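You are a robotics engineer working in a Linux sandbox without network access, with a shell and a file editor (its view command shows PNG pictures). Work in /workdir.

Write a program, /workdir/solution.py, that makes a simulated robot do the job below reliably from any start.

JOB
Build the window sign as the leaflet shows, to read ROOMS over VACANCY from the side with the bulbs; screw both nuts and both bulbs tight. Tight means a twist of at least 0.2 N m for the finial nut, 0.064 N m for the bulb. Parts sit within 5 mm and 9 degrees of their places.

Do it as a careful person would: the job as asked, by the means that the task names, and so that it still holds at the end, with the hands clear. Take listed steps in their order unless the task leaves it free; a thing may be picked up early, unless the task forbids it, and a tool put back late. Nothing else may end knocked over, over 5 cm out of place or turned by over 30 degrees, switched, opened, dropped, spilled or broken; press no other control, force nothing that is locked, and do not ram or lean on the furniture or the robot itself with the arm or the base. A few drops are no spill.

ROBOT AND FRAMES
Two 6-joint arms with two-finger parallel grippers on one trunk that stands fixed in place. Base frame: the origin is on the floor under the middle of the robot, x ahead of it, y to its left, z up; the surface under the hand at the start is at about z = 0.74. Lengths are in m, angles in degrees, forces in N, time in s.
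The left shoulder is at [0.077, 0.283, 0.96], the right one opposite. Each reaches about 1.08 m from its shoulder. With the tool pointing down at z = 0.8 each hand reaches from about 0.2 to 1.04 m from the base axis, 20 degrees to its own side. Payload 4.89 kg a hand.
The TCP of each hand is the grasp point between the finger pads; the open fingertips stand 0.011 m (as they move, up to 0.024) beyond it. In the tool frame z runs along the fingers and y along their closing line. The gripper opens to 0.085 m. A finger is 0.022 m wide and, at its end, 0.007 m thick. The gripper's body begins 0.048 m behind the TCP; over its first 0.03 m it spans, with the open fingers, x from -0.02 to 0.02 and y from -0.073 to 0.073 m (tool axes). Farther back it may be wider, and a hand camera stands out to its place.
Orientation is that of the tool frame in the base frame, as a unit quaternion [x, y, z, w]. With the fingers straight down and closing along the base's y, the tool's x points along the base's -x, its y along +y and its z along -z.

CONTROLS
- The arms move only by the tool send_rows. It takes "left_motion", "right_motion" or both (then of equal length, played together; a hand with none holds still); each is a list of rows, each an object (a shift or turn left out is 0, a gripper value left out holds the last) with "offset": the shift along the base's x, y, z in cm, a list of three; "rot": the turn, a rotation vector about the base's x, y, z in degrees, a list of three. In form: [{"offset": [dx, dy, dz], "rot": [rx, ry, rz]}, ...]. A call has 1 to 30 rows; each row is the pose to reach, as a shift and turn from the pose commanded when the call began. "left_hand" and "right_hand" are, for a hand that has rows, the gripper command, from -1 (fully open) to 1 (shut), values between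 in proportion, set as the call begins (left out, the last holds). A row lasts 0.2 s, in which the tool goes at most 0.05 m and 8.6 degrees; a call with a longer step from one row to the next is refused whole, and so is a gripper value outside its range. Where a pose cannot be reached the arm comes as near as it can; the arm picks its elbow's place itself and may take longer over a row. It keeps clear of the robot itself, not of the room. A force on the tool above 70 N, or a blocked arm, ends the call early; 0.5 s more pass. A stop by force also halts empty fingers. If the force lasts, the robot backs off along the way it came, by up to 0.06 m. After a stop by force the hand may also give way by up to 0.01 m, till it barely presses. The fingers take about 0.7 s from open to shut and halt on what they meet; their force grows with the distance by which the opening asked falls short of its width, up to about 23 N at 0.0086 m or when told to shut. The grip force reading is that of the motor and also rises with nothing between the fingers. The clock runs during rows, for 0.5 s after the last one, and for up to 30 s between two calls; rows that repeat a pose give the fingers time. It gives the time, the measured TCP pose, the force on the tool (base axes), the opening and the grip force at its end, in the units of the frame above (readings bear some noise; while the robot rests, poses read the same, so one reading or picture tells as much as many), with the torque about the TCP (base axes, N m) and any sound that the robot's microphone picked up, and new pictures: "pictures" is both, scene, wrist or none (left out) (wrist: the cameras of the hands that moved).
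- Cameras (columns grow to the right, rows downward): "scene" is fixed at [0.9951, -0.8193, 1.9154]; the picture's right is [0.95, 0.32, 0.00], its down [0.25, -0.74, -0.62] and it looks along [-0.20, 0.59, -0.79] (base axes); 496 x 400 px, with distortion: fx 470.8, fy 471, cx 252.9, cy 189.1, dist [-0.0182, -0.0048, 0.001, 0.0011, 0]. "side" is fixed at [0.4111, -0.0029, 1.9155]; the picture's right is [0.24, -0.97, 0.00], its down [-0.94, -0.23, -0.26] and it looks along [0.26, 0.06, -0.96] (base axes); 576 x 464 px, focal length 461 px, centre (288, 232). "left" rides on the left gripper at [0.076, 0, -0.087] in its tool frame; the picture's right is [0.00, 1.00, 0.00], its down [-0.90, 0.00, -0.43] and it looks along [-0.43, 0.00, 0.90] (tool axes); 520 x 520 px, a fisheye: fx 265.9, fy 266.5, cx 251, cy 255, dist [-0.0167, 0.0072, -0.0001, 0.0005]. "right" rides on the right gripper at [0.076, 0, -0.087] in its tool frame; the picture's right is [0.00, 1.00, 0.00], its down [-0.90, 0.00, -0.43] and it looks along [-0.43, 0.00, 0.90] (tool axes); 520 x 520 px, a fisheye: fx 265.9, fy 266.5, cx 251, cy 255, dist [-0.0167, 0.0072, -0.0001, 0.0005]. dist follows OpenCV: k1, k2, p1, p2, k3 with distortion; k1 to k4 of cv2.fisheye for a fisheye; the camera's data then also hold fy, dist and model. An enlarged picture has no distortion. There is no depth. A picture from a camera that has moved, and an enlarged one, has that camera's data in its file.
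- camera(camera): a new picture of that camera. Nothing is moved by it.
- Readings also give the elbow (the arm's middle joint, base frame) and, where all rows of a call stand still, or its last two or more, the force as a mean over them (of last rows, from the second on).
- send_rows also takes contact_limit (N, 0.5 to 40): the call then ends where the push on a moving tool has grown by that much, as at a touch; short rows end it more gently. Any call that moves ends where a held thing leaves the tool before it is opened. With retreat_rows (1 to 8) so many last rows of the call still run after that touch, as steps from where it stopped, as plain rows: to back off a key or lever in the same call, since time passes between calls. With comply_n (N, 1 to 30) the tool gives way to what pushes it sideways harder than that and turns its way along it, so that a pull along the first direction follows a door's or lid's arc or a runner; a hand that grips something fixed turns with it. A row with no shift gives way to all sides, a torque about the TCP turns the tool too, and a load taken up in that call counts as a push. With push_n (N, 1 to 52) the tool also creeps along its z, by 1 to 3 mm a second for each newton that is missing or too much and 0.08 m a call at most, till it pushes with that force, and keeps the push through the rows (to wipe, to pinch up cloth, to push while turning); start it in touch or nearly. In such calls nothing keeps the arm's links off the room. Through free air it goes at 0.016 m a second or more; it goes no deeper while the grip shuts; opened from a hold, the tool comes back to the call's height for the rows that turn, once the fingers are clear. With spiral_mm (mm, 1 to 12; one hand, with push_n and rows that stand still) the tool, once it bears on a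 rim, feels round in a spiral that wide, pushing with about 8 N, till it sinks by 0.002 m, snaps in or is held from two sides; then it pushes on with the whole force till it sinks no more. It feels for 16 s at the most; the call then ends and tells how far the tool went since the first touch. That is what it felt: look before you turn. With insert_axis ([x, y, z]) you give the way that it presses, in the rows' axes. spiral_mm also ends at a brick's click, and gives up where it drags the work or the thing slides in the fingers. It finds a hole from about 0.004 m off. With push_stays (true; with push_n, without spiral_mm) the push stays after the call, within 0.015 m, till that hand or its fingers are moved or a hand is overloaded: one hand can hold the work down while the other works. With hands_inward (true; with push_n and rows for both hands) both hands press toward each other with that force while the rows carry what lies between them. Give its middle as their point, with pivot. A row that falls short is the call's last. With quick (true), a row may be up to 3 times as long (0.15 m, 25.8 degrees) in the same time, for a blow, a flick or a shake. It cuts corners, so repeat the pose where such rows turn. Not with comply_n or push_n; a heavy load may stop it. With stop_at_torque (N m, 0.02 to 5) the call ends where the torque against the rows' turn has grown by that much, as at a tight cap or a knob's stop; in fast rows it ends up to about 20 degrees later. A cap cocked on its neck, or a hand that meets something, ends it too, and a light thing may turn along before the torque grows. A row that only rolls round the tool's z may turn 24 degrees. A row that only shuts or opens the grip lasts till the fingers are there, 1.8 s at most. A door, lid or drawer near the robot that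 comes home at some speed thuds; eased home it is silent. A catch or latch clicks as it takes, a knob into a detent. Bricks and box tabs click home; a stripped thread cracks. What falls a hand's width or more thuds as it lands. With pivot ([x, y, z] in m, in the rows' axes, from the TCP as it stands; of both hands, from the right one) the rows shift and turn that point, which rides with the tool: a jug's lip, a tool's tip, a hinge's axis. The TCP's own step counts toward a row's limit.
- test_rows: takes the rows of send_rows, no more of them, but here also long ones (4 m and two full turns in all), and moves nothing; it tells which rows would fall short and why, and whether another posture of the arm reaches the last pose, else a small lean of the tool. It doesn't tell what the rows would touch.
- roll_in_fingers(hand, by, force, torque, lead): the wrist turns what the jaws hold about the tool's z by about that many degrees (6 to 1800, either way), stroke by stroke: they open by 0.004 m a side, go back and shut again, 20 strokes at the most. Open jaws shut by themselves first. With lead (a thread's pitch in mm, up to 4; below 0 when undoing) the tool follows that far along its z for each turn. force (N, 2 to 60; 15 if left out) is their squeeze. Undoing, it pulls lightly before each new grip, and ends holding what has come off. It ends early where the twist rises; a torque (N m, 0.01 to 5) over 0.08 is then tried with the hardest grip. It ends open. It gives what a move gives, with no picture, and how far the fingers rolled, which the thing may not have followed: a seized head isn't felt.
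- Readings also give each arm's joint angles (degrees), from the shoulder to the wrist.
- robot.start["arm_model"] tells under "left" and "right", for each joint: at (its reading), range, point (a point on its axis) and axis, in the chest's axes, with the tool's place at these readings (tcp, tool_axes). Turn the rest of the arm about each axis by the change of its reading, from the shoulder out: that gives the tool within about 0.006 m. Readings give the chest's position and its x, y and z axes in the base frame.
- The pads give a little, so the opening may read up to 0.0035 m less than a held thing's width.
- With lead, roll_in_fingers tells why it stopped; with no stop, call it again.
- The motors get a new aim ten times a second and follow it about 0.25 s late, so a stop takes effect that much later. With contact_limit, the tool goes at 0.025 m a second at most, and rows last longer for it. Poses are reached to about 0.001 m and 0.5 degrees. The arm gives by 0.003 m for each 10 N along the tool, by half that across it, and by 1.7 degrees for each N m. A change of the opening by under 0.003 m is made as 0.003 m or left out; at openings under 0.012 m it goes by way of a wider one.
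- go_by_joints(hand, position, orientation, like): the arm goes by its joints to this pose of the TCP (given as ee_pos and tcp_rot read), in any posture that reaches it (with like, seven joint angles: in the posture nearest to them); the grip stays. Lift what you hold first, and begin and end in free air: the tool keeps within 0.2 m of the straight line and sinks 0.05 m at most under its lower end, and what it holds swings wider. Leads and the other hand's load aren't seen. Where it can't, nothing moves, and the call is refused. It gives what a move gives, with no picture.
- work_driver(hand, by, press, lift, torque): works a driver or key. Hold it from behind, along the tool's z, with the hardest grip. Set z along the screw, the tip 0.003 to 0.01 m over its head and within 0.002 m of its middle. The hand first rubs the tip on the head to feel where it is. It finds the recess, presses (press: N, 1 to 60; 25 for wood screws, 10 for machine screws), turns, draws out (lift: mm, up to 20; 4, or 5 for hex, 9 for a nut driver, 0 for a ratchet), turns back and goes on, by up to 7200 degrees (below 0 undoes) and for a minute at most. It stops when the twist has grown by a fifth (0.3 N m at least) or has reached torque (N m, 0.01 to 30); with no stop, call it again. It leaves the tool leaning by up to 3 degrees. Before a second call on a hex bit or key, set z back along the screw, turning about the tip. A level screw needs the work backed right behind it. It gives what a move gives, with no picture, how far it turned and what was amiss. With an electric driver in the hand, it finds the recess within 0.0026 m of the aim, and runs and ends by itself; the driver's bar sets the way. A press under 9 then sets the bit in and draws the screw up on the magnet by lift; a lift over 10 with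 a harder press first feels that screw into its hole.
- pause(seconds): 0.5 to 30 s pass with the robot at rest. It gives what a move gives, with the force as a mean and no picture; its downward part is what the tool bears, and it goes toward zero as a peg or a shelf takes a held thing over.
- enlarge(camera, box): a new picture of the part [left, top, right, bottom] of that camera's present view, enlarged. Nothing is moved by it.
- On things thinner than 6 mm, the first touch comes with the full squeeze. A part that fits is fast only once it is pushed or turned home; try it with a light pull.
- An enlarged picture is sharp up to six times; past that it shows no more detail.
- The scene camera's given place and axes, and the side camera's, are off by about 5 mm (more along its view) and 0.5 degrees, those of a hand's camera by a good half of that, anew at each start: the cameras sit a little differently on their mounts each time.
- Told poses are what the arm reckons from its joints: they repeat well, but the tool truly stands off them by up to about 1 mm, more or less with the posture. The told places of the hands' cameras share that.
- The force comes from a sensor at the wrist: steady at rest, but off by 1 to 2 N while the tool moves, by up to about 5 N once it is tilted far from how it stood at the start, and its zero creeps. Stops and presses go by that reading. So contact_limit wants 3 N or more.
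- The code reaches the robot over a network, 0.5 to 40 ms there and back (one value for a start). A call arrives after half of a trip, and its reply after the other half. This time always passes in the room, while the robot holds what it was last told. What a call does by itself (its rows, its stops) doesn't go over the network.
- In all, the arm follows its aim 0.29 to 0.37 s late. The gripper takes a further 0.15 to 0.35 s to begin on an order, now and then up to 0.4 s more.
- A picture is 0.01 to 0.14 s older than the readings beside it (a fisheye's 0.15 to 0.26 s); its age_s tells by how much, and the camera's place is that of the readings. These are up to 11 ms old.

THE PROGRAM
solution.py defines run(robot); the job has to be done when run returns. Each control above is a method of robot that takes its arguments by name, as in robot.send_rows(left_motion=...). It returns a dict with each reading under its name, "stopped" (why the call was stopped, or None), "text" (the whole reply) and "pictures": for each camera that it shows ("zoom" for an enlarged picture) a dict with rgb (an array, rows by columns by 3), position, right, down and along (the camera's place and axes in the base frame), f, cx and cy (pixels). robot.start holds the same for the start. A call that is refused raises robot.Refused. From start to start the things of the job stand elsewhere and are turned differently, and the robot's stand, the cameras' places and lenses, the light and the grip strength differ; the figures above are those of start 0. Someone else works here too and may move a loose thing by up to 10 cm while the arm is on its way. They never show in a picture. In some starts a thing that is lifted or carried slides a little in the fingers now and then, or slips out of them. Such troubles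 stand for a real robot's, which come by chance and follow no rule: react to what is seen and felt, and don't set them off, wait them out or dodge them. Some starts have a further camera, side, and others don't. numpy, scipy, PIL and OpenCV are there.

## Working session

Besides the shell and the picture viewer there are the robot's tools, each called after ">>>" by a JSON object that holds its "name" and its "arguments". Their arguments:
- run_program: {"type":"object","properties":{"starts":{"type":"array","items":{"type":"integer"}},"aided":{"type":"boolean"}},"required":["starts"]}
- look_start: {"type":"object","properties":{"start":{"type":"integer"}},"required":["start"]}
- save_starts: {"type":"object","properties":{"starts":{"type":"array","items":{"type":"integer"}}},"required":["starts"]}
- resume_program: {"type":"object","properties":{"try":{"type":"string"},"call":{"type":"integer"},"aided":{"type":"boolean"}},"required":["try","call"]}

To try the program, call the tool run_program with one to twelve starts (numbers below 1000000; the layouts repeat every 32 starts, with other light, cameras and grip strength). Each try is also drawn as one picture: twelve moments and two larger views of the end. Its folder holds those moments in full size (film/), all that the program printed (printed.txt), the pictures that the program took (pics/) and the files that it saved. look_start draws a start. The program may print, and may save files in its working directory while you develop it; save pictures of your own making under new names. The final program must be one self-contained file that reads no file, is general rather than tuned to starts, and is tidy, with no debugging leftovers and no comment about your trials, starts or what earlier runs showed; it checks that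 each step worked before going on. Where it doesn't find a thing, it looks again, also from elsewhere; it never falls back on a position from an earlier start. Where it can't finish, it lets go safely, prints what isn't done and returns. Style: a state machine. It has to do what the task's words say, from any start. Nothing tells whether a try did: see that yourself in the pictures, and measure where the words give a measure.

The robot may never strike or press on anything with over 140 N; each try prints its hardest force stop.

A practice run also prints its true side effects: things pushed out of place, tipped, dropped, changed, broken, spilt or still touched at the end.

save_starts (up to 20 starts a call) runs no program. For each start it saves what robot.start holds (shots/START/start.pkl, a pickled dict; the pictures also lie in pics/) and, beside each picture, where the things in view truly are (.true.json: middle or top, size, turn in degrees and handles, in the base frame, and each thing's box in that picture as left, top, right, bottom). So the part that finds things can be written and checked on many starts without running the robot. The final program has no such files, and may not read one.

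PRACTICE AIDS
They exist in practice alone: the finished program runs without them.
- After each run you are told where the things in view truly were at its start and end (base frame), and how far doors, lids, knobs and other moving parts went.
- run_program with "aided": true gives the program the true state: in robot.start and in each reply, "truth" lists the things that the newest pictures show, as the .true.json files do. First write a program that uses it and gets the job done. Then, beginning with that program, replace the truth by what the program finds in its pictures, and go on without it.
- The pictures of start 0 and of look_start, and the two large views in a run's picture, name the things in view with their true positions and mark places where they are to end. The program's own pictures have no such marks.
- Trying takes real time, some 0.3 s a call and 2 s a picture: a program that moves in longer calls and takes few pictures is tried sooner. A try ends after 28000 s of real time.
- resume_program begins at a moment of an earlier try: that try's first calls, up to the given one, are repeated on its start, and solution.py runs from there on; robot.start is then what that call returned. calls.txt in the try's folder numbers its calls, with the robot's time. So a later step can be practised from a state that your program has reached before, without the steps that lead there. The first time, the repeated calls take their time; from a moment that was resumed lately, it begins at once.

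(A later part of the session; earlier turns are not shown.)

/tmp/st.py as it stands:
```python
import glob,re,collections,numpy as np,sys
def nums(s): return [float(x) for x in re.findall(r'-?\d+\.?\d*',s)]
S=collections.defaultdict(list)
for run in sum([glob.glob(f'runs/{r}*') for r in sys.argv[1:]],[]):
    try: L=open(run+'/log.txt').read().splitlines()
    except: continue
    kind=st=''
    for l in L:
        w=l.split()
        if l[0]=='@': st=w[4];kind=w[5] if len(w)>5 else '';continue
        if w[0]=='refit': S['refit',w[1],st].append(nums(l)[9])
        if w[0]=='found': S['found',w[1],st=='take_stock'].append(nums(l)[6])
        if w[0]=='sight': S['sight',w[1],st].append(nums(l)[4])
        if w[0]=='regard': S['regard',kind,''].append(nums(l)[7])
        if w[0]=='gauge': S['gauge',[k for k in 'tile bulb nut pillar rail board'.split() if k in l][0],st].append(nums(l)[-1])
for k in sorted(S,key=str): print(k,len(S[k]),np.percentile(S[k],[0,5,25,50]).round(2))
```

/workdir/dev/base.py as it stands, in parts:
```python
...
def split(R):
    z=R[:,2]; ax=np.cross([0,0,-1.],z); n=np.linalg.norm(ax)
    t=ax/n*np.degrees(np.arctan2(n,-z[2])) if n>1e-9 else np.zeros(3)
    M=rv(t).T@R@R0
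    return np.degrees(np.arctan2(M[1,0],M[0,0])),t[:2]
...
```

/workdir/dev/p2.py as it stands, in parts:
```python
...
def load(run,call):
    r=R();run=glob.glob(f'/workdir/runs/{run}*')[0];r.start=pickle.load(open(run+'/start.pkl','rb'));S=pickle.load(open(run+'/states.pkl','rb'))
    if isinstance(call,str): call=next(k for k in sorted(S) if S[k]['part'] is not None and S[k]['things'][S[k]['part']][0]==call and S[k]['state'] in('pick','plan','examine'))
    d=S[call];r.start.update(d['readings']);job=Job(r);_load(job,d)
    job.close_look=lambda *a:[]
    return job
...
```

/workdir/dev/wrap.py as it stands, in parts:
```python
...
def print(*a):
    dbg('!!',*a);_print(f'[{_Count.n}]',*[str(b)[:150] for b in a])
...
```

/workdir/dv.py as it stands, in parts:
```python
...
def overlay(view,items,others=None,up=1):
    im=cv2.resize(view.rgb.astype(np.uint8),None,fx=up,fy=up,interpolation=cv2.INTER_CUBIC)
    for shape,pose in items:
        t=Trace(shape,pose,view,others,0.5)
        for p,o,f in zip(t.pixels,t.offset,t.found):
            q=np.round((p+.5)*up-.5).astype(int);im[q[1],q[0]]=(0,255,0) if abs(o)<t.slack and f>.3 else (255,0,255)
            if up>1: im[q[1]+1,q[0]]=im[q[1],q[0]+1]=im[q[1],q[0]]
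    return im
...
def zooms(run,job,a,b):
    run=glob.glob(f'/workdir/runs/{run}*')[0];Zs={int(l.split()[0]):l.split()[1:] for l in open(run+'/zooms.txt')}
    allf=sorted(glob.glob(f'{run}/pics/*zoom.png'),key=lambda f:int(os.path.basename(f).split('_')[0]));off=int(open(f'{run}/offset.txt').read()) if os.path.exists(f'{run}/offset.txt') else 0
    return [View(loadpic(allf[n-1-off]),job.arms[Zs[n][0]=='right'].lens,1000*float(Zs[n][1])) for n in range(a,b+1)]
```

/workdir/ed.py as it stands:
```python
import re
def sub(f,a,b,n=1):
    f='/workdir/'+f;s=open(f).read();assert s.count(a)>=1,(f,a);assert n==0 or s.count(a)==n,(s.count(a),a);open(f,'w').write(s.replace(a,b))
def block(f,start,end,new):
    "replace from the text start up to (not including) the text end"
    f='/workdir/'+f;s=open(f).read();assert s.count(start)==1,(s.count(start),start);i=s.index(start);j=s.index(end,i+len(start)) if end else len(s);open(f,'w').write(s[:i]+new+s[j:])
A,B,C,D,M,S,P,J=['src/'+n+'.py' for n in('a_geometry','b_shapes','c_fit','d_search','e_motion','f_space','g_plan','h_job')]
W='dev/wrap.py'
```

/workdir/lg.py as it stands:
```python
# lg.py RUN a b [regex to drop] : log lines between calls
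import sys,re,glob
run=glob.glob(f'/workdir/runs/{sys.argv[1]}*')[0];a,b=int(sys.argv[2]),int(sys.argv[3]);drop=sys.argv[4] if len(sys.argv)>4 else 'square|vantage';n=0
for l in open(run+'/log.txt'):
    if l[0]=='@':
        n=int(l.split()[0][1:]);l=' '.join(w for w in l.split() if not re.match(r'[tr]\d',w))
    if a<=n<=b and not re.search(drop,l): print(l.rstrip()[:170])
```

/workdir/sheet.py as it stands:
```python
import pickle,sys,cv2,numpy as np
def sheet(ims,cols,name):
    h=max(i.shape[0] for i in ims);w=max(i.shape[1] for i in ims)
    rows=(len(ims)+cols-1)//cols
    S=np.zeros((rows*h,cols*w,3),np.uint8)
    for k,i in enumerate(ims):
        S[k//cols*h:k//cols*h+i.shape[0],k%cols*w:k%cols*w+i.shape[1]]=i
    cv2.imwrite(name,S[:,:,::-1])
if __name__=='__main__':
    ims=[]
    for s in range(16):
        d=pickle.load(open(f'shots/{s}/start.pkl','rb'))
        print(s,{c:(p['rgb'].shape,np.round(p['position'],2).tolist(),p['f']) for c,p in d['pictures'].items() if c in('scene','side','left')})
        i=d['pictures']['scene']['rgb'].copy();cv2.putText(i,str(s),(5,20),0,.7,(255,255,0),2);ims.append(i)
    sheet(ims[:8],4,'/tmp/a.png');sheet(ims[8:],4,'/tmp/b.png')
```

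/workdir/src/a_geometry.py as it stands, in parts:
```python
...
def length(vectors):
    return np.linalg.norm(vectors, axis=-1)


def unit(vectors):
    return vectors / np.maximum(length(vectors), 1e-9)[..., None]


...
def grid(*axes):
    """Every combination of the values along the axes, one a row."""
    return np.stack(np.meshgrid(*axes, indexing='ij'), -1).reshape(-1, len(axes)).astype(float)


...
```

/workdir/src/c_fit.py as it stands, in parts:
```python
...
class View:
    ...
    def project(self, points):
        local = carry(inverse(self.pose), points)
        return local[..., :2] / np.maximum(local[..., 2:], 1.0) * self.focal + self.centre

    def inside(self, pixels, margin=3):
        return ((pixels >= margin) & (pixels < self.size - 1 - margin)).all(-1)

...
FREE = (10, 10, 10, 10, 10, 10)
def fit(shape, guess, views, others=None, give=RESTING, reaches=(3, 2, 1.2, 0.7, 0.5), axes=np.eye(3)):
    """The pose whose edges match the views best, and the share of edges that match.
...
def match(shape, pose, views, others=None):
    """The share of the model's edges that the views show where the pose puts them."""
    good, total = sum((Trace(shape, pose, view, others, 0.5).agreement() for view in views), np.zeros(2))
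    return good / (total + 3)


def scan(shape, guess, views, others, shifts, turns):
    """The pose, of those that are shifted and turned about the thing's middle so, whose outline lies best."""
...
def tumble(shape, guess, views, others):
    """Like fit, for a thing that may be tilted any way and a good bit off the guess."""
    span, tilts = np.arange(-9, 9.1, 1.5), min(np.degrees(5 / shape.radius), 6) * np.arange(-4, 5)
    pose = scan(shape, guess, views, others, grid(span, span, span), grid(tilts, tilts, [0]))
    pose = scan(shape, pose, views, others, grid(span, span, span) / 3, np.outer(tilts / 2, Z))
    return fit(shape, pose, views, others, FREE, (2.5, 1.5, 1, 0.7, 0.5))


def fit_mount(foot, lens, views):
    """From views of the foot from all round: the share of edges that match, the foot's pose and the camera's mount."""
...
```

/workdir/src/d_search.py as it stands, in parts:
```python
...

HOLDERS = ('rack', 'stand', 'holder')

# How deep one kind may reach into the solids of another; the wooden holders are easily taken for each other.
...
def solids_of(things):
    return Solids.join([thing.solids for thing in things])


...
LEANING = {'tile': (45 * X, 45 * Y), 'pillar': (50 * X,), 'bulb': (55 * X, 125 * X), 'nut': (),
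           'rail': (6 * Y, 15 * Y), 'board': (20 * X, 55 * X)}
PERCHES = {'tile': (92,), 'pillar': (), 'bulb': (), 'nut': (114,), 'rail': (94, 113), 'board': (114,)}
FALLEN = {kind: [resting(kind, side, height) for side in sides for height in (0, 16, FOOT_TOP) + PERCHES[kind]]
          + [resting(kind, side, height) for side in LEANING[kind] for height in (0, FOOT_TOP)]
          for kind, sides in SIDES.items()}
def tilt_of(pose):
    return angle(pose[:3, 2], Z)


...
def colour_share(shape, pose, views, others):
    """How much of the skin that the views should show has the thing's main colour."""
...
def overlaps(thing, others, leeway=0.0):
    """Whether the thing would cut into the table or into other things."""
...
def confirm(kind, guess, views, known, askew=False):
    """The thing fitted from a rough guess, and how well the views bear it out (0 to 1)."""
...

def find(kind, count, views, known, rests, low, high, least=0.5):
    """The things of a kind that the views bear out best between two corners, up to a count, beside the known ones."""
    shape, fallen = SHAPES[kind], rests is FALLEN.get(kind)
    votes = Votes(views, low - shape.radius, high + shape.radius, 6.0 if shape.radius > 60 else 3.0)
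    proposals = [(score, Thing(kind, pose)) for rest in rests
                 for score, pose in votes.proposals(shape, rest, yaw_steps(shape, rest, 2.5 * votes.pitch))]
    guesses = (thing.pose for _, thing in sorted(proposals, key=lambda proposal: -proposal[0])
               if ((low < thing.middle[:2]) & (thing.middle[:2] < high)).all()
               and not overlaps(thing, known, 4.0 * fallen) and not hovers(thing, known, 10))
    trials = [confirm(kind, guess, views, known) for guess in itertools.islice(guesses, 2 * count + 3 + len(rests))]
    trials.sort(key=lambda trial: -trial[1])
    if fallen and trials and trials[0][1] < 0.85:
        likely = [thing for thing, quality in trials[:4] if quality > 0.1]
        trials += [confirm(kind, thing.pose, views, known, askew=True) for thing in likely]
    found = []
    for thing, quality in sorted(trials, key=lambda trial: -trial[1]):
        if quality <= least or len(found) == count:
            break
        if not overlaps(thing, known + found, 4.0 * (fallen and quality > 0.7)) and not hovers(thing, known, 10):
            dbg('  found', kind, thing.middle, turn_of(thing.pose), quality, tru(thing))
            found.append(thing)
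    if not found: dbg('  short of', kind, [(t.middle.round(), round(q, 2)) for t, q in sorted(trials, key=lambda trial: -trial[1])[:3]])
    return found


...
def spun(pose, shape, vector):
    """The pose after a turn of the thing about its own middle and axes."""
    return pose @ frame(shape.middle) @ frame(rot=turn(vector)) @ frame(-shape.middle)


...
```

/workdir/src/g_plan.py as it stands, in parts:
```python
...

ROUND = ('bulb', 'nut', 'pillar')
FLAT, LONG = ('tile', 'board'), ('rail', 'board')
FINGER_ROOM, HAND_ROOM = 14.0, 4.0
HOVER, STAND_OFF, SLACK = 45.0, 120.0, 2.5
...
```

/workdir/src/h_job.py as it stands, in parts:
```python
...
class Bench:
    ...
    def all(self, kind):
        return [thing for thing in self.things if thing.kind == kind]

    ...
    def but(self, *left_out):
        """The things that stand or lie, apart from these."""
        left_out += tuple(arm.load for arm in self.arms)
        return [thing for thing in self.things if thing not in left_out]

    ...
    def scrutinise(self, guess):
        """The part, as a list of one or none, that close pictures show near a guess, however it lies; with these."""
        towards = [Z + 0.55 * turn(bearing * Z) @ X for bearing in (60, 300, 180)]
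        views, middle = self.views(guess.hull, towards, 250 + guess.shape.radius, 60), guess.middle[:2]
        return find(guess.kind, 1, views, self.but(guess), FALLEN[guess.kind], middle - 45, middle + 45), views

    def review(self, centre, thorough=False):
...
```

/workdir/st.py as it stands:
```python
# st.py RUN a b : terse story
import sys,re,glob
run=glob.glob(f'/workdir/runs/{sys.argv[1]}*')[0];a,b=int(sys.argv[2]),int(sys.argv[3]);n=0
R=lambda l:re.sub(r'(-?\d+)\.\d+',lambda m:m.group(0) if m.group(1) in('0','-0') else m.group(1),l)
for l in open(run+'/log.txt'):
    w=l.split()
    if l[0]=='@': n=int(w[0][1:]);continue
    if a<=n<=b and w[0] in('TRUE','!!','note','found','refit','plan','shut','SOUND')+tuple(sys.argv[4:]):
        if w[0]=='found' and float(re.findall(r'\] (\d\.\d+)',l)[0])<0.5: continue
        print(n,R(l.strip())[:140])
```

```bash
cd /workdir && python st.py 035_start161 300 380 short | head -24; echo; python st.py 035_start172 270 520 | head -60
```

```text
303 TRUE 305 rooms board [638 115 762] -42 99
303 note DROP board None [671 134 971]
303 !! approach: dropped (injected)
306 short of board ()
306 found board [637 115 760] [91 -42 -22] 0.77 T[-0.7 0.1 -1] -42/99
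306 short of board (([638 115 761],0.45),([636 115 772],0.25),([625 104 786],0.20))
324 short of board ()
324 found board [637 114 761] [91 -43 -21] 0.97 T[-0.7 -0.2 -0.9] -42/99
324 short of board (([638 115 761],0.43),([636 115 772],0.26),([625 104 786],0.19))
375 short of board ()
375 found board [637 115 761] [91 -42 -21] 0.82 T[-0.7 0 -0.9] -42/99
375 short of board (([638 115 761],0.46),([636 115 772],0.24),([636 91 773],0.19))

272 TRUE 274 top rail [785 -93 785] -93 32
272 note DROP rail None [835 -119 906]
272 !! approach: dropped (injected)
275 found rail [524 157 750] [0 0 88] 0.61 T[-260 250 -35] -93/32
286 found rail [789 -20 789] [121 -126 -6] 0.68 T[4 72 4] -93/32
286 found rail [786 -66 783] [-115 120 -18] 0.72 T[1 26 -1] -93/32
305 refit rail [786 -66 783] [-1 -1 2] [-0.28 0.57 -0.15] 0.74 T[-0.2 25 0.9] -93/32
309 note plan B (right,32,False) 163
309 refit rail [784 -67 785] [0.15 -0.25 0.11] [0.09 0.87 0.08] 0.52 T[-0.1 24 1] -93/32
309 !! pick: the rail is not where it was
320 refit rail [784 -67 785] [-1 -1 3] [0.54 -1 0.26] 0.75 T[-1 23 4] -93/32
324 note plan B (left,32,False) 161
324 refit rail [783 -69 790] [0.07 0.04 -0.17] [-0.01 -0.12 -0.01] 0.98 T[-1 23 4] -93/32
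324 shut 22 [-9 1 0.7] 38
324 !! pick: the fingers missed the rail
342 refit rail [783 -69 789] [0.87 -0.3 -0.01] [-0.45 -0.57 -0.44] 0.77 T[-2 23 4] -93/34
346 note plan B (right,32,False) 160
346 refit rail [784 -69 789] [1 -1 -1] [0.57 2 0.18] 0.96 T[-0.8 21 3] -93/34
346 shut 22 [-10 0.6 3] 39
346 !! pick: the fingers missed the rail
352 found rail [781 -31 797] [72 69 66] 0.59 T[-4 61 12] -93/35
369 refit rail [781 -31 797] [0.44 -0.14 -0.05] [-1 1 -0.66] 0.70 T[-4 60 12] -93/35
369 found rail [791 -76 843] [124 -130 -0] 0.55 T[5 15 59] -93/35
381 note plan B (right,32,False) 180
381 refit rail [791 -76 843] [0.28 0.31 -0.24] [-0 0 0.1] 0.43 T[6 16 58] -93/35
381 !! pick: the rail is not where it was
383 found rail [532 -101 759] [-124 -125 5] 0.59 T[-254 -9 -25] -93/35
383 found rail [786 -92 784] [-26 27 -89] 0.94 T[0 -0.4 -0.6] -93/35
407 refit rail [786 -92 784] [-0.03 0.36 0.58] [0.05 0.6 0.05] 0.95 T[0 -0.1 -0] -93/35
411 note plan B None 35
411 note drag [0 45 0] 10 right -0.64 [-0.6 0.2 4]
411 found rail [786 -94 781] [-124 130 0.02] 0.62 T[-0.7 -0.2 -3] -93/33
411 found rail [786 -94 784] [-25 26 -89] 0.94 T[-0.2 -0.4 -0.6] -93/33
433 refit rail [786 -94 784] [-0.09 0.1 0.73] [0.05 0.79 0] 0.93 T[-0.3 -0.3 0.1] -93/33
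437 note plan B None 33
437 note drag [0 45 0] 10 right -0.83 [-1 -0.8 5]
437 found rail [785 -97 782] [123 -129 -1] 0.60 T[-0 -0.1 -2] -93/33
437 found rail [786 -97 784] [105 -111 -33] 0.96 T[0.4 -0.3 -0.3] -93/33
459 refit rail [786 -97 784] [0.7 0.19 -0.47] [0.01 0.18 -0.01] 0.96 T[1 -0.1 -0.7] -93/33
463 note plan B None 146
463 note drag [0 45 0] 10 right 0.37 [-2 -1 5]
463 found rail [786 -96 782] [124 -130 -1] 0.64 T[0.1 -0.1 -2] -93/33
463 found rail [786 -96 784] [105 -110 -33] 0.95 T[0.7 -0.3 -0.3] -93/33
485 refit rail [786 -96 784] [-0.4 -0.21 0.79] [0.03 0.55 0.03] 0.95 T[0.3 -0.5 0.5] -93/33
489 note plan B None 145
489 note drag [0 45 0] 10 right -1 [-2 -1 4]
489 found rail [785 -99 782] [-123 129 -0.44] 0.65 T[-0.1 0.2 -2] -93/33
489 found rail [786 -100 783] [13 -14 -91] 0.77 T[0.5 -0.2 -1] -93/33
511 refit rail [786 -100 783] [0.33 -0.77 2] [-0.16 -2 -0.11] 0.57 T[0.9 -1 0.8] -93/33
511 found rail [786 -99 784] [-25 26 -89] 0.94 T[0.4 0.3 -0.9] -93/33
```

```bash
cd /workdir && python - <<'EOF'
from PIL import Image
import glob
ims=[]
for r,k in (('161',-1),('172',-5),('163',-7),('166',-1)):
    fs=sorted(glob.glob(f'runs/035_start{r}/film/*'))
    ims.append(Image.open(fs[k]).convert('RGB').crop((72,0,568,400)))
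o=Image.new('RGB',(992,800))
for n,i in enumerate(ims):o.paste(i,(496*(n%2),400*(n//2)))
o.save('/tmp/a.png')
EOF
```

```text
(no output)
```

View /tmp/a.png

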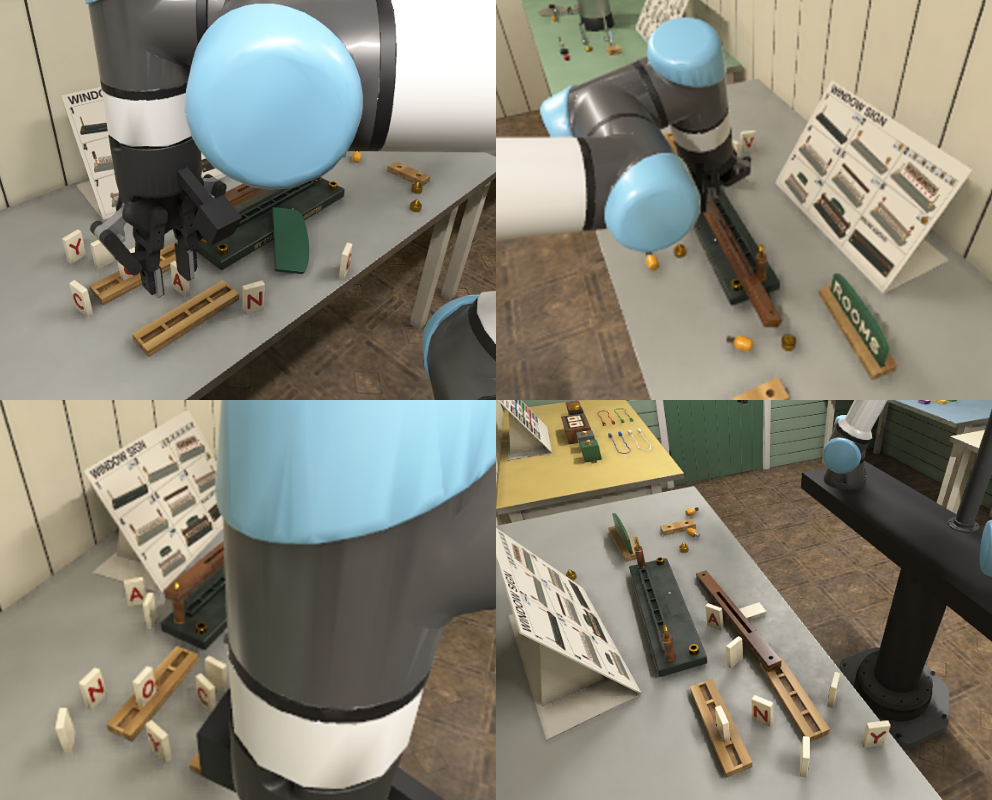

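```bash
cd /workdir && python lg.py 035_start166 134 240 'square|vantage|^@|read' | cut -c1-150 | head -20; echo; python st.py 035_start163 195 460 short | head -50; grep -n "def tumble" -B1 -A22 src/c_fit.py
```

```text
  gone ((tile,[728 167 772]))
  short of rail (([531 -203 750],0.11),([522 -164 750],0.08),([533 334 750],0.07))
  found tile [738.17 167.26 771.97] [-0 0 -155.76] 0.93 T[0.2 0.3 -0] 24/0
  found rail [803.16 390.43 784.67] [-126.38 126.85 -3.99] 0.56 T[114.2 352.4 25.7] -86/3
  short of rail (([815 382 771],0.26),([818 377 784],0.18),([789 410 829],0.08))
  short of rail (([553 -245 750],0.06),([573 -270 750],0.04),([593 205 750],0.04))
  found rail [686.71 146.4 771.98] [67 72.73 72.73] 0.45 T[-2.3 108.4 13] -86/3
  found rail [695.12 67.06 829.36] [11.45 11.96 -86.97] 0.26 T[6.1 29.1 70.4] -86/3
  short of rail (([684 128 757],0.57),([674 183 776],0.50),([678 101 776],0.42))
  short of rail (([694 38 759],0.71),([693 81 774],0.46),([686 91 771],0.45))
  short of rail (([522 602 750],0.22),([522 602 750],0.22),([522 563 750],0.19))
  found rail [698.61 -28.97 755.94] [67.38 72.16 72.16] 0.38 T[9.6 -67 -3.1] -86/3
  short of rail (([695 38 786],0.45),([699 -31 757],0.43),([698 16 788],0.40))

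197 short of board ()
197 found board [774 -159 806] [-0.44 -0.12 85] 0.89 T[0.5 0.4 0.6] -94/0
197 found board [774 -159 806] [-0.27 -0.05 85] 0.97 T[0.7 0.6 0.4] -94/0
215 refit board [774 -159 806] [-0.46 -0.33 0.12] [-0 -0 0.05] 0.96 T[0.2 0.3 0.6] -94/0
219 note plan B None 0.25
219 note drag [-30 30 0] 7 right -0.82 [-0.9 -0.7 4]
219 TRUE 224 rooms board [742 -134 772] -100 90
219 short of board (([718 -113 786],0.18))
219 found board [742 -133 771] [64 -76 -76] 0.88 T[0.9 0.6 -0.1] -100/90
219 found board [742 -133 771] [64 -76 -76] 0.86 T[0.7 0.9 -0.1] -100/90
242 refit board [742 -133 771] [-0.43 -0.02 -0.95] [0 0 0.38] 0.99 T[0.2 0.9 -1] -100/90
246 note plan B None 90
246 note drag [-30 30 0] 7 right 0.04 [-0.2 0.2 2]
246 short of board ()
246 found board [710 -115 760] [78 -85 -62] 0.68 T[1 -0.2 0.7] -95/116
246 found board [706 -114 772] [66 -72 -72] 0.55 T[-2 0 12] -95/116
269 refit board [706 -114 772] [0.41 0.04 -0.06] [0 0 0.03] 0.44 T[-2 0.1 11] -95/116
269 found board [706 -114 771] [66 -72 -72] 0.54 T[-2 0.4 12] -95/116
280 note plan B (right,73,False) 90
280 refit board [706 -114 771] [-0.41 -0.46 -0.36] [-0 -0 0.07] 0.42 T[-3 -0 11] -95/116
280 !! pick: the board is not where it was
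292 refit board [706 -114 771] [0.32 -0.06 -0.03] [0 0 0.02] 0.46 T[-2 0.3 11] -95/116
292 short of board (([710 -116 759],0.60),([706 -119 772],0.48),([710 -114 760],0.46))
292 !! examine: the board is not where it was
304 short of board ()
304 found board [705 -114 771] [66 -72 -72] 0.51 T[-3 0.4 12] -95/116
304 found board [706 -114 771] [66 -72 -72] 0.53 T[-2 0.2 12] -95/116
321 refit board [706 -114 771] [-2 0.72 0.05] [-0 -0 0.11] 0.46 T[-4 0.9 12] -95/116
321 short of board (([710 -115 760],0.67),([706 -119 772],0.47),([712 -115 758],0.42))
321 !! examine: the board is not where it was
332 short of board (([700 -112 786],0.13))
332 found board [706 -114 771] [66 -72 -72] 0.55 T[-2 0.4 12] -95/116
349 refit board [706 -114 771] [0.39 0.16 -0.02] [-0 0 0.03] 0.46 T[-2 0.6 12] -95/116
349 short of board (([710 -116 759],0.58),([706 -119 772],0.46),([711 -115 758],0.40))
349 !! examine: the board is not where it was
360 short of board (([699 -112 786],0.12))
360 found board [705 -114 771] [66 -72 -72] 0.52 T[-3 0.7 12] -95/116
360 short of board (([710 -115 760],0.59),([706 -115 772],0.49),([710 -115 760],0.45))
360 short of board (([711 -116 756],0.58),([707 -114 772],0.45),([710 -115 759],0.42))
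384 short of board ()
384 found board [706 -114 771] [66 -72 -72] 0.53 T[-2 0.4 12] -95/116
434 refit board [706 -114 771] [-2 0.15 0.05] [-0 -0 0.11] 0.46 T[-4 0.6 12] -95/116
434 short of board (([710 -115 759],0.58),([706 -119 772],0.48),([711 -115 759],0.42))
434 !! examine: the board is not where it was
445 short of board ()
445 short of board (([709 -115 761],0.54),([706 -119 772],0.47),([710 -115 760],0.47))
230-
231:def tumble(shape, guess, views, others):
232-    """Like fit, for a thing that may be tilted any way and a good bit off the guess."""
233-    span, tilts = np.arange(-9, 9.1, 1.5), min(np.degrees(5 / shape.radius), 6) * np.arange(-4, 5)
234-    pose = scan(shape, guess, views, others, grid(span, span, span), grid(tilts, tilts, [0]))
235-    pose = scan(shape, pose, views, others, grid(span, span, span) / 3, np.outer(tilts / 2, Z))
236-    return fit(shape, pose, views, others, FREE, (2.5, 1.5, 1, 0.7, 0.5))
237-
238-
239-def fit_mount(foot, lens, views):
240-    """From views of the foot from all round: the share of edges that match, the foot's pose and the camera's mount."""
241-    shape, lens.mount = SHAPES['foot'], CAMERA
242-    stiffness = np.diag(np.array([30, 30, 0.05, 0.01, 0.01, 10, 3, 3, 3, 0.4, 0.4, 0.4]) ** -2.0)
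243-    for reach in (13.5, 6, 2.5, 2, 1.5, 1, 0.7, 0.5, 0.5):
244-        traces, rows = [], []
245-        for view in views:
246-            seen = foot
247-            if reach > 3:
248-                seen = scan(shape, foot, [view], None, level_shifts(reach), np.outer((-0.6, 0, 0.6), Z))
249-            trace = Trace(shape, seen, view, None, min(reach, 2.5))
250-            trace.offset += dot(trace.pixels - view.project(carry(foot @ inverse(seen), trace.points)), trace.normals)
251-            traces.append(trace)
252-            of_camera = -trace.motion(view.eye) @ np.kron(np.eye(2), view.tool[:3, :3])
253-            rows.append(np.c_[trace.motion(foot[:3, 3]), of_camera])
```

```bash
cd /workdir && sed -n 60,230p src/c_fit.py; cat dv.py
```

```text
        red, green, blue = np.log(cv2.GaussianBlur(self.rgb.astype(np.float32), (0, 0), 1.0) + 4).transpose(2, 0, 1)
        return np.dstack([red - green, blue - green, (red + green + blue) / 3])

    def grey(self):
        """The tints of the table in this picture; the usual exposure stands in where it shows little table."""
        tints = self.tints[::4, ::4].reshape(-1, 3)
        table = tints[(length(tints[:, :2] - self.lens.cast) < 0.025) & (tints[:, 2] > 4.6), 2]
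        return np.r_[self.lens.cast, np.median(np.r_[table, np.full(300, 5.15)])]

    def edge_field(self):
        """The direction of the edge at each pixel as a doubled angle, fading where there is none."""
        dx, dy = (cv2.Sobel(self.tones, -1, *order, scale=0.25 / self.grain) for order in ((1, 0), (0, 1)))
        xx, yy, xy = dot(dx, dx), dot(dy, dy), dot(dx, dy)
        field = np.dstack([xx - yy, 2 * xy]) / (xx + yy + 40)[..., None]
        return cv2.GaussianBlur(field.astype(np.float32), (0, 0), 0.8)

    def shows(self, colour, pixels):
        """1 for the pixels that have the colour and 0 for the others."""
        if colour not in self.masks:
            ranges = [cv2.inRange(self.tints, low + self.grey, high + self.grey) for low, high in COLOURS[colour]]
            self.masks[colour] = np.max(ranges, 0)
        return self.sample(self.masks[colour], pixels) / 255

    def depth(self, points):
        return (points - self.eye) @ self.pose[:3, 2]

    def project(self, points):
        local = carry(inverse(self.pose), points)
        return local[..., :2] / np.maximum(local[..., 2:], 1.0) * self.focal + self.centre

    def inside(self, pixels, margin=3):
        return ((pixels >= margin) & (pixels < self.size - 1 - margin)).all(-1)

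    def sees(self, points, others=None, margin=3):
        """Which points are in the picture and hidden neither by the hand nor by the other solids."""
        seen = self.inside(self.project(points), margin)
        cover = self.hand if others is None else Solids.join([self.hand, others])
        seen[seen] = ~cover.hide(points[seen], self.eye)
        return seen

    def scale(self, point):
        """Pixels to a millimetre at this point."""
        return self.focal / max(self.depth(point), 20.0)

    @staticmethod
    def sample(image, pixels):
        flat = np.clip(pixels, -1, 4000).astype(np.float32).reshape(-1, 2)
        padded = np.pad(flat, ((0, 256 - len(flat) % 256), (0, 0))).reshape(-1, 256, 2)
        values = cv2.remap(image, padded, None, cv2.INTER_LINEAR, borderMode=cv2.BORDER_REPLICATE)
        return values.reshape((-1,) + image.shape[2:])[:len(flat)].reshape(pixels.shape[:-1] + image.shape[2:])

    def find_edges(self, pixels, normals, reach):
        """The offset along each normal of the best step in tone, and that step's size over the grain."""
        steps = np.arange(-int(reach) - 2, int(reach) + 3, 1.0)
        sideways = np.array([-1.5, 0, 1.5])[:, None, None, None] * (normals[:, ::-1] * (1, -1))[:, None]
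        profile = self.sample(self.tones, pixels[:, None] + steps[:, None] * normals[:, None] + sideways).mean(0)
        slope = length(profile[:, 2:] - profile[:, :-2]) / self.grain
        before, here, after = slope[:, :-2], slope[:, 1:-1], slope[:, 2:]
        merit = np.sqrt(here) * np.exp(-0.7 * (steps[2:-2] / reach) ** 2) * (here >= before) * (here >= after)
        pick = np.arange(len(pixels)), merit.argmax(1)
        bend = np.minimum(before[pick] - 2 * here[pick] + after[pick], -1e-6)
        offset = steps[2:-2][pick[1]] + np.clip(0.5 * (before[pick] - after[pick]) / bend, -0.5, 0.5)
        return offset, here[pick] * (merit[pick] > 0)


class Trace:
    """Where the edges of a model lie in one picture, against where its pose puts them."""

    def __init__(self, shape, pose, view, others, reach, most=500):
        points, along, weight, outward = shape.outline(carry(inverse(pose), view.eye))
        scale = view.scale(carry(pose, shape.middle))
        points, along = carry(pose, points), along @ pose[:3, :3].T
        keep = np.flatnonzero(view.inside(view.project(points)))
        keep = keep[::max(int(2.5 / scale), len(keep) // most + 1)]
        keep = keep[view.sees(points[keep], others)]
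        self.view, self.points, self.weight = view, points[keep], weight[keep]
        self.limb = length(outward[keep]) > 0
        self.pixels = view.project(self.points)
        self.normals = unit(view.project(self.points + 0.1 * along[keep]) - self.pixels)[:, ::-1] * (1, -1)
        outside = view.project(self.points + outward[keep] @ pose[:3, :3].T)
        self.normals[dot(outside - self.pixels, self.normals) < 0] *= -1
        self.reach = max(reach * scale, 2.5)
        self.offset, contrast = view.find_edges(self.pixels, self.normals, self.reach)
        self.found = np.clip((contrast - 2.0) / 2.0, 0, 1)
        self.pull = np.stack([dot(view.project(self.points + 0.1 * axis) - self.pixels, self.normals) / 0.1
                              for axis in (X, Y, Z)], -1)
        self.slack = max(1.2, 0.3 * scale)

    def motion(self, about):
        """Pixels along each normal for a shift (mm) and a turn (degrees) of the model about a point."""
        return np.c_[self.pull, np.radians(np.cross(self.points - about, self.pull))]

    def trust(self, misfit):
        """The weight of each edge point in a fit; it fades for those that are far off."""
        return self.weight * self.found / (1 + (misfit / (0.25 * self.reach)) ** 2) ** 2 / (4 * self.slack ** 2)

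    def agreement(self):
        """The weight of the edges that lie where they should, and of all."""
        weight = self.weight * np.where(self.limb, 1.0, 0.5)
        return np.array([(weight * self.found * (np.abs(self.offset) < self.slack)).sum(), weight.sum()])


def solve_step(rows, traces, stiffness, drift):
    """One robust least-squares step against the traces, with springs toward the first guess."""
    step = np.zeros(len(drift))
    for strictness in (0.1, 0.4, 1, 1, 1):
        matrix, target = stiffness.copy(), -stiffness @ drift
        for motion, trace in zip(rows, traces):
            trust = trace.trust((trace.offset - motion @ step) * strictness)
            matrix += motion.T @ (trust[:, None] * motion)
            target += motion.T @ (trust * trace.offset)
        step = np.linalg.solve(matrix, target)
    return step


def nudged(pose, step, about):
    """The pose after a shift and a turn about a point, given as six numbers."""
    return frame(about + step[:3]) @ frame(rot=turn(step[3:])) @ frame(-about) @ pose


# How far a guess may be off in each shift and turn: for a thing that rests level, and for one that lies any way.
RESTING = (30, 30, 0.2, 0.02, 0.02, 30)
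FREE = (10, 10, 10, 10, 10, 10)


def fit(shape, guess, views, others=None, give=RESTING, reaches=(3, 2, 1.2, 0.7, 0.5), axes=np.eye(3)):
    """The pose whose edges match the views best, and the share of edges that match.

    give is how far the pose is expected to be off the guess, as shifts along and turns about the axes.
    """
    basis = np.kron(np.eye(2), axes)
    stiffness = basis @ np.diag(np.array(give, float) ** -2) @ basis.T
    pose = guess
    for reach in reaches:
        middle = carry(pose, shape.middle)
        traces = [Trace(shape, pose, view, others, reach) for view in views]
        drift = np.r_[middle - carry(guess, shape.middle), turn_of(pose @ inverse(guess))]
        pose = nudged(pose, solve_step([trace.motion(middle) for trace in traces], traces, stiffness, drift), middle)
    return pose, match(shape, pose, views, others)


def match(shape, pose, views, others=None):
    """The share of the model's edges that the views show where the pose puts them."""
    good, total = sum((Trace(shape, pose, view, others, 0.5).agreement() for view in views), np.zeros(2))
    return good / (total + 3)


def scan(shape, guess, views, others, shifts, turns):
    """The pose, of those that are shifted and turned about the thing's middle so, whose outline lies best."""
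    middle, best = carry(guess, shape.middle), (-np.inf, guess)
    for vector in turns:
        pose, score, total = nudged(guess, np.r_[0, 0, 0, vector], middle), np.zeros(len(shifts)), 3.0
        for view in views:
            trace = Trace(shape, pose, view, others, 0.5, 120)
            pixels, normals = view.project(trace.points + shifts[:, None]), trace.normals
            doubled = np.c_[normals[:, 0] ** 2 - normals[:, 1] ** 2, 2 * normals.prod(1)]
            within, beyond = (view.shows(shape.colour, pixels + side * normals) for side in (-3, 3))
            aligned = dot(view.sample(view.edge_field, pixels), doubled)
            score += (aligned + 0.5 * (within - beyond) * trace.limb) @ trace.weight
            total += trace.weight.sum()
        best = max(best, (score.max() / total, shifted(pose, shifts[score.argmax()])), key=lambda one: one[0])
    return best[1]


def level_shifts(reach, pitch=1.5):
    span = pitch * np.arange(-int(reach / pitch), int(reach / pitch) + 1)
    return grid(span, span, [0])


import glob,pickle,sys,time
def dbg(*a):
    if VERBOSE: print(*a)
VERBOSE=False
exec(''.join(open(f).read() for f in sorted(glob.glob('/workdir/src/*.py'))))
from sheet import sheet
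np.set_printoptions(precision=2,suppress=True,linewidth=170)
def overlay(view,items,others=None,up=1):
    im=cv2.resize(view.rgb.astype(np.uint8),None,fx=up,fy=up,interpolation=cv2.INTER_CUBIC)
    for shape,pose in items:
        t=Trace(shape,pose,view,others,0.5)
        for p,o,f in zip(t.pixels,t.offset,t.found):
            q=np.round((p+.5)*up-.5).astype(int);im[q[1],q[0]]=(0,255,0) if abs(o)<t.slack and f>.3 else (255,0,255)
            if up>1: im[q[1]+1,q[0]]=im[q[1],q[0]+1]=im[q[1],q[0]]
    return im
def rest(x,y,yaw,z=0): return frame((x,y,TABLE+z),turn(yaw*Z))
import json,os
def loadpic(f):
    d=json.load(open(f[:-4]+'.json'));d['rgb']=cv2.imread(f)[:,:,::-1].copy();return d
def tru(t): return ''
def dbg_view(*a): pass
def zooms(run,job,a,b):
    run=glob.glob(f'/workdir/runs/{run}*')[0];Zs={int(l.split()[0]):l.split()[1:] for l in open(run+'/zooms.txt')}
    allf=sorted(glob.glob(f'{run}/pics/*zoom.png'),key=lambda f:int(os.path.basename(f).split('_')[0]));off=int(open(f'{run}/offset.txt').read()) if os.path.exists(f'{run}/offset.txt') else 0
    return [View(loadpic(allf[n-1-off]),job.arms[Zs[n][0]=='right'].lens,1000*float(Zs[n][1])) for n in range(a,b+1)]
```

```bash
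cd /workdir/dev && cat > t3.py <<'EOF'
# offline test of find() for fallen long things on the close views of scrutinise
from p2 import *
import re
def cases():
    out=[]
    for run in sorted(glob.glob('/workdir/runs/03[2-5]*')):
        if not os.path.exists(run+'/zooms.txt'): continue
        L=open(run+'/log.txt').read().splitlines();st=None;last={};seen=set()
        for i,l in enumerate(L):
            w=l.split()
            if w[0]=='TRUE' and w[3] in('board','rail'): last[w[3]]=([float(v) for v in re.findall(r'-?\d+\.?\d*',l.split('[')[1])])
            if l[0]=='@':
                if st and st[4] in('recover','draw_out') and len(st)>5 and st[5] in last and int(w[1][1:])-int(st[1][1:])>=7:
                    key=(st[5],tuple(last[st[5]]))
                    if key not in seen: seen.add(key);out.append((os.path.basename(run),int(st[0][1:]),int(st[1][1:]),int(w[1][1:]),st[5],last[st[5]]))
                st=w
    return out
def prep(c):
    run,call,p0,p1,kind,tr=c
    job=load(run,call)
    for a in job.arms: a.load=None
    job.things=[t for t in job.things if t.kind!=kind]
    return job,zooms(run,job,p1-2,p1)
if __name__=='__main__':
    C=cases();k=int(sys.argv[1])
    for n,c in enumerate(C):
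        if n%2!=k: continue
        job,views=prep(c);kind,tr=c[4],np.array(c[5]);t=time.time()
        if not all(v.inside(v.project(tr[:3])) for v in views) or max(length(v.eye-tr[:3]) for v in views)>600: continue
        f=find(kind,1,views,job.things,FALLEN[kind],tr[:2]-40,tr[:2]+50)
        print(n,c[0],c[1],kind,tr.astype(int),'->',(f[0].middle-tr[:3]).round(),round(tilt_of(f[0].pose)),round(match(f[0].shape,f[0].pose,views,solids_of(job.things)),2),round(time.time()-t)) if f else print(n,c[0],c[1],kind,tr.astype(int),'NONE',round(time.time()-t))
EOF
export OMP_NUM_THREADS=1 OPENBLAS_NUM_THREADS=1; (timeout 550 python t3.py 0 > /tmp/o0 2>&1 &  timeout 550 python t3.py 1 > /tmp/o1 2>&1; wait); sort -n /tmp/o0 /tmp/o1
```

```text
0 034_start163 728 rail [ 645 -237  756   66   90] -> [ 1.  1. -0.] 90 0.83 39
1 034_start163 1009 board [ 872 -193  758  -95   67] -> [-2.  1.  0.] 72 0.77 26
2 034_start171 884 board [756 -32 760 -89 114] -> [ 1. -0. -4.] 109 0.85 27
3 035_start161 218 board [ 835 -144  744 -118   90] -> [-0.  1. -1.] 88 0.81 28
4 035_start161 306 board [638 115 762 -42  99] NONE 25
5 035_start163 219 board [ 742 -134  772 -100   90] -> [ 1.  1. -0.] 90 0.86 4
6 035_start163 815 board [681 -97 762 -32  85] -> [-0.  0. -1.] 85 0.73 28
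8 035_start168 234 board [ 897 -340  748  -91   86] -> [-0. -1. -1.] 87 0.89 27
9 035_start168 615 board [ 881 -434  744 -100   90] NONE 28
10 035_start168 646 board [ 857 -525  744 -107   90] -> [-15. -26.  -1.] 91 0.85 27
11 035_start171 204 board [757 -88 759 -87 114] -> [ 1.  0. -3.] 109 0.82 26
12 035_start171 304 board [674  25 744 -18  90] NONE 23
13 035_start171 390 board [665  36 744 -77  90] -> [-0.  0. -2.] 91 0.75 20
14 035_start172 352 rail [785 -93 785 -93  32] -> [ 1.  1. -2.] 156 0.82 39
```

```bash
cd /workdir/dev && cat > t4.py <<'EOF'
from t3 import *
import t3,dv
C=cases();ims=[]
for n in map(int,sys.argv[1:]):
    c=C[n];job,views=prep(c);kind,tr=c[4],np.array(c[5]);rec=[]
    oc=dv.confirm
    def conf(*a,**k):
        r=oc(*a,**k);rec.append((r[1],r[0],k));return r
    dv.confirm=conf
    find(kind,1,views,job.things,FALLEN[kind],tr[:2]-40,tr[:2]+50);dv.confirm=oc
    rec.sort(key=lambda r:-r[0])
    print(n,tr,[(round(q,2),(t.middle-tr[:3]).round(),round(tilt_of(t.pose)),bool(k),overlaps(t,job.things),round(colour_share(t.shape,t.pose,views,solids_of(job.things)),2)) for q,t,k in rec[:3]])
    ims+=[overlay(v,[(rec[0][1].shape,rec[0][1].pose)],solids_of(job.things),1) for v in views]
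o=np.zeros((400*len(ims)//3,1200,3),np.uint8)
for i,im in enumerate(ims): o[400*(i//3):400*(i//3)+400,400*(i%3):400*(i%3)+400]=cv2.resize(cv2.dilate(im,np.ones((1,1))),(400,400),interpolation=cv2.INTER_AREA)
cv2.imwrite('/tmp/a.png',o[:,:,::-1])
EOF
python t4.py 2 4 12; grep -n "def board_shape" -A16 ../src/b_shapes.py
```

```text
2 [756. -32. 760. -89. 114.] [(np.float64(0.85), array([ 1., -0., -4.]), 109, True, True, np.float64(0.84)), (np.float64(0.63), array([-0., -2., -3.]), 102, True, True, np.float64(0.95)), (np.float64(0.46), array([-3., -1., 12.]), 90, False, np.False_, np.float64(0.93))]
4 [638. 115. 762. -42.  99.] [(np.float64(0.45), array([-0.,  0., -1.]), 81, True, np.False_, np.float64(0.74)), (np.float64(0.24), array([-1.,  0., 10.]), 90, False, np.False_, np.float64(0.7)), (np.float64(0.19), array([ -2., -24.,  11.]), 26, True, True, np.float64(0.78))]
12 [674.  25. 744. -18.  90.] [(np.float64(0.41), array([-1., -1.,  0.]), 88, True, np.False_, np.float64(0.61)), (np.float64(0.31), array([21., -4., 21.]), 65, True, np.True_, np.float64(0.48)), (np.float64(0.3), array([12., -5., -0.]), 90, False, np.False_, np.float64(0.52))]
178:def board_shape():
179-    shape = Shape('green')
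180-    arc = np.linspace(0, np.pi, 17)
181-    corners = [(-89.4, 0), (89.4, 0)] + list(zip(89.4 * np.cos(arc), 54.6 + 21.45 * np.sin(arc)))
182-    corners = [np.array([x, 0, z]) for x, z in corners]
183-    for before, start, end in zip(np.roll(corners, 1, 0), corners, np.roll(corners, -1, 0)):
184-        outward = unit(np.cross(Y, end - start))
185-        shape.straight(start - 3.4 * Y, start + 3.4 * Y, outward, unit(np.cross(Y, start - before)), 0.55, 4.0)
186-        for face in (-Y, Y):
187-            shape.straight(start + 3.4 * face, end + 3.4 * face, face, outward, 0.55)
188-    for x, height in ((90, 54.6), (70, 68), (35, 74.4)):
189-        shape.box((-x, -4, 0), (x, 4, height), weight=0)
190-    return shape.finish()
191-
192-
193-def block_shape(half_long, half_wide, pockets=(), holes=()):
194-    """A wooden holder."""
```

View /tmp/a.png

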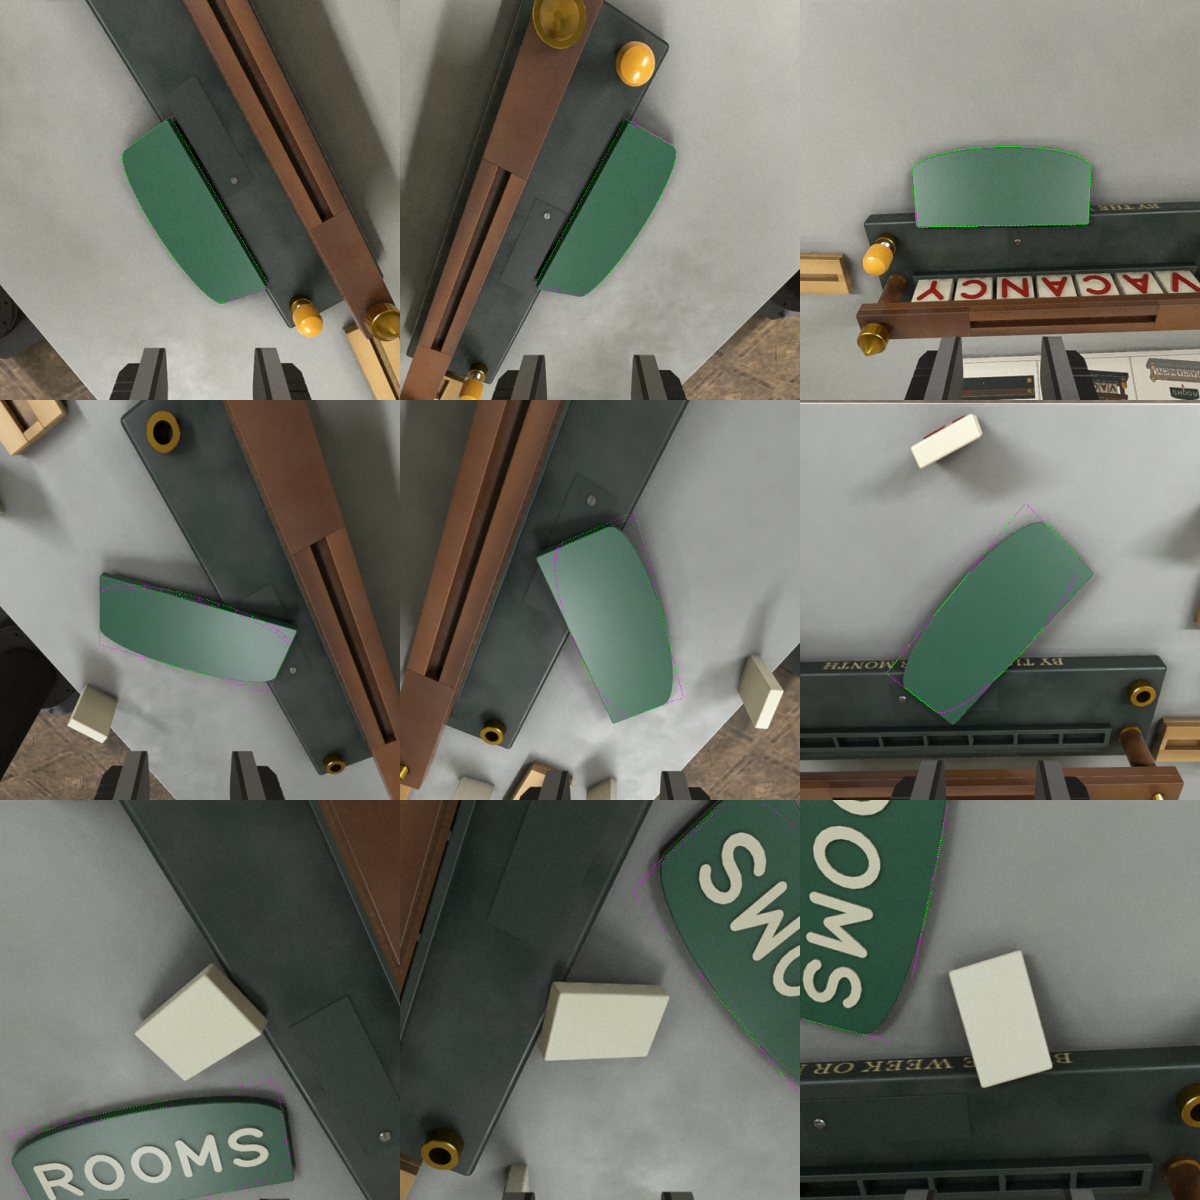

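```bash
cd /workdir && cat > /tmp/e7.py <<'EOF'
from ed import *
block(C,'''def tumble(shape''','''def fit_mount(''','''def tumble(shape, guess, views, others):
    """Like fit, for a thing that may be tilted any way and a good bit off the guess; a long one most of all rolled."""
    span, steps, along = np.arange(-9, 9.1, 1.5), np.arange(-4, 5), unit(guess[:3, 0] * (1, 1, 0) + 1e-6 * X)
    girth = length((shape.hull - shape.middle)[:, 1:]).max()
    rolls, tilts = (min(np.degrees(5 / radius), most) * steps for radius, most in ((girth, 8), (shape.radius, 6)))
    turns = grid(rolls, tilts, [0]) @ np.array([along, np.cross(Z, along), Z])
    pose = scan(shape, guess, views, others, grid(span, span, span), turns)
    pose = scan(shape, pose, views, others, np.outer(np.linspace(-0.6, 0.6, 121) * shape.radius, pose[:3, 0]), [0 * Z])
    pose = scan(shape, pose, views, others, grid(span, span, span) / 3, np.outer(tilts / 2, Z))
    return fit(shape, pose, views, others, FREE, (2.5, 1.5, 1, 0.7, 0.5))


''')
sub(D,"'board': (20 * X, 55 * X)}","'board': (20 * X, 62 * X, 118 * X)}")
sub(D,'''def find(kind, count, views, known, rests, low, high, least=0.5):''','''def find(kind, count, views, known, rests, low, high, least=0.5, hints=()):''')
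sub(D,'''    trials = [confirm(kind, guess, views, known) for guess in itertools.islice(guesses, 2 * count + 3 + len(rests))]
    trials.sort(key=lambda trial: -trial[1])
    if fallen and trials and trials[0][1] < 0.85:
        likely = [thing for thing, quality in trials[:4] if quality > 0.1]
        trials += [confirm(kind, thing.pose, views, known, askew=True) for thing in likely]
''','''    trials = [confirm(kind, guess, views, known) for guess in itertools.islice(guesses, 2 * count + 3 + len(rests))]
    trials.sort(key=lambda trial: -trial[1])
    if fallen and all(quality < 0.85 for _, quality in trials):
        likely = [thing.pose for thing, quality in trials[:4] if quality > 0.1]
        trials += [confirm(kind, pose, views, known, askew=True) for pose in (*hints, *likely)]
        thing, quality = max(trials, key=lambda trial: trial[1], default=(None, 0))
        if kind in LONG and 0.3 < quality < 0.9:
            turned = (spun(thing.pose, shape, vector) for vector in (0 * X, 90 * X, 180 * X))
            trials += [confirm(kind, pose, views, known, askew=True) for pose in turned]
''')
sub(D,'''HOLDERS = ('rack', 'stand', 'holder')
''','''ROUND, FLAT, LONG = ('bulb', 'nut', 'pillar'), ('tile', 'board'), ('rail', 'board')
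HOLDERS = ('rack', 'stand', 'holder')
''')
sub(P,'''ROUND = ('bulb', 'nut', 'pillar')
FLAT, LONG = ('tile', 'board'), ('rail', 'board')
''','')
sub(J,'''        return find(guess.kind, 1, views, self.but(guess), FALLEN[guess.kind], middle - 45, middle + 45), views
''','''        kind, known = guess.kind, self.but(guess)
        return find(kind, 1, views, known, FALLEN[kind], middle - 45, middle + 45, hints=[guess.pose]), views
''')
EOF
python /tmp/e7.py; cd dev; export OMP_NUM_THREADS=1 OPENBLAS_NUM_THREADS=1; (timeout 570 python t3.py 0 > /tmp/o0 2>&1 &  timeout 570 python t3.py 1 > /tmp/o1 2>&1; wait); sort -n /tmp/o0 /tmp/o1
```

```text
0 034_start163 728 rail [ 645 -237  756   66   90] -> [ 1.  1. -1.] 90 0.84 58
1 034_start163 1009 board [ 872 -193  758  -95   67] -> [ 1. -0.  2.] 60 0.77 41
2 034_start171 884 board [756 -32 760 -89 114] -> [-1. -0. -1.] 115 0.96 27
3 035_start161 218 board [ 835 -144  744 -118   90] -> [-0.  1. -1.] 88 0.81 46
4 035_start161 306 board [638 115 762 -42  99] -> [-1. -0. -1.] 99 0.92 44
5 035_start163 219 board [ 742 -134  772 -100   90] -> [ 1.  1. -0.] 90 0.86 5
6 035_start163 815 board [681 -97 762 -32  85] -> [-0.  0. -1.] 85 0.72 47
8 035_start168 234 board [ 897 -340  748  -91   86] -> [-0. -1. -1.] 87 0.89 45
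9 035_start168 615 board [ 881 -434  744 -100   90] NONE 47
10 035_start168 646 board [ 857 -525  744 -107   90] -> [-15. -26.  -1.] 91 0.85 46
11 035_start171 204 board [757 -88 759 -87 114] -> [-0. -0. -0.] 115 0.93 28
12 035_start171 304 board [674  25 744 -18  90] -> [ 1. -1. -1.] 90 0.97 37
13 035_start171 390 board [665  36 744 -77  90] -> [-0.  0. -2.] 91 0.76 40
14 035_start172 352 rail [785 -93 785 -93  32] -> [ 1.  1. -1.] 144 0.94 40
```

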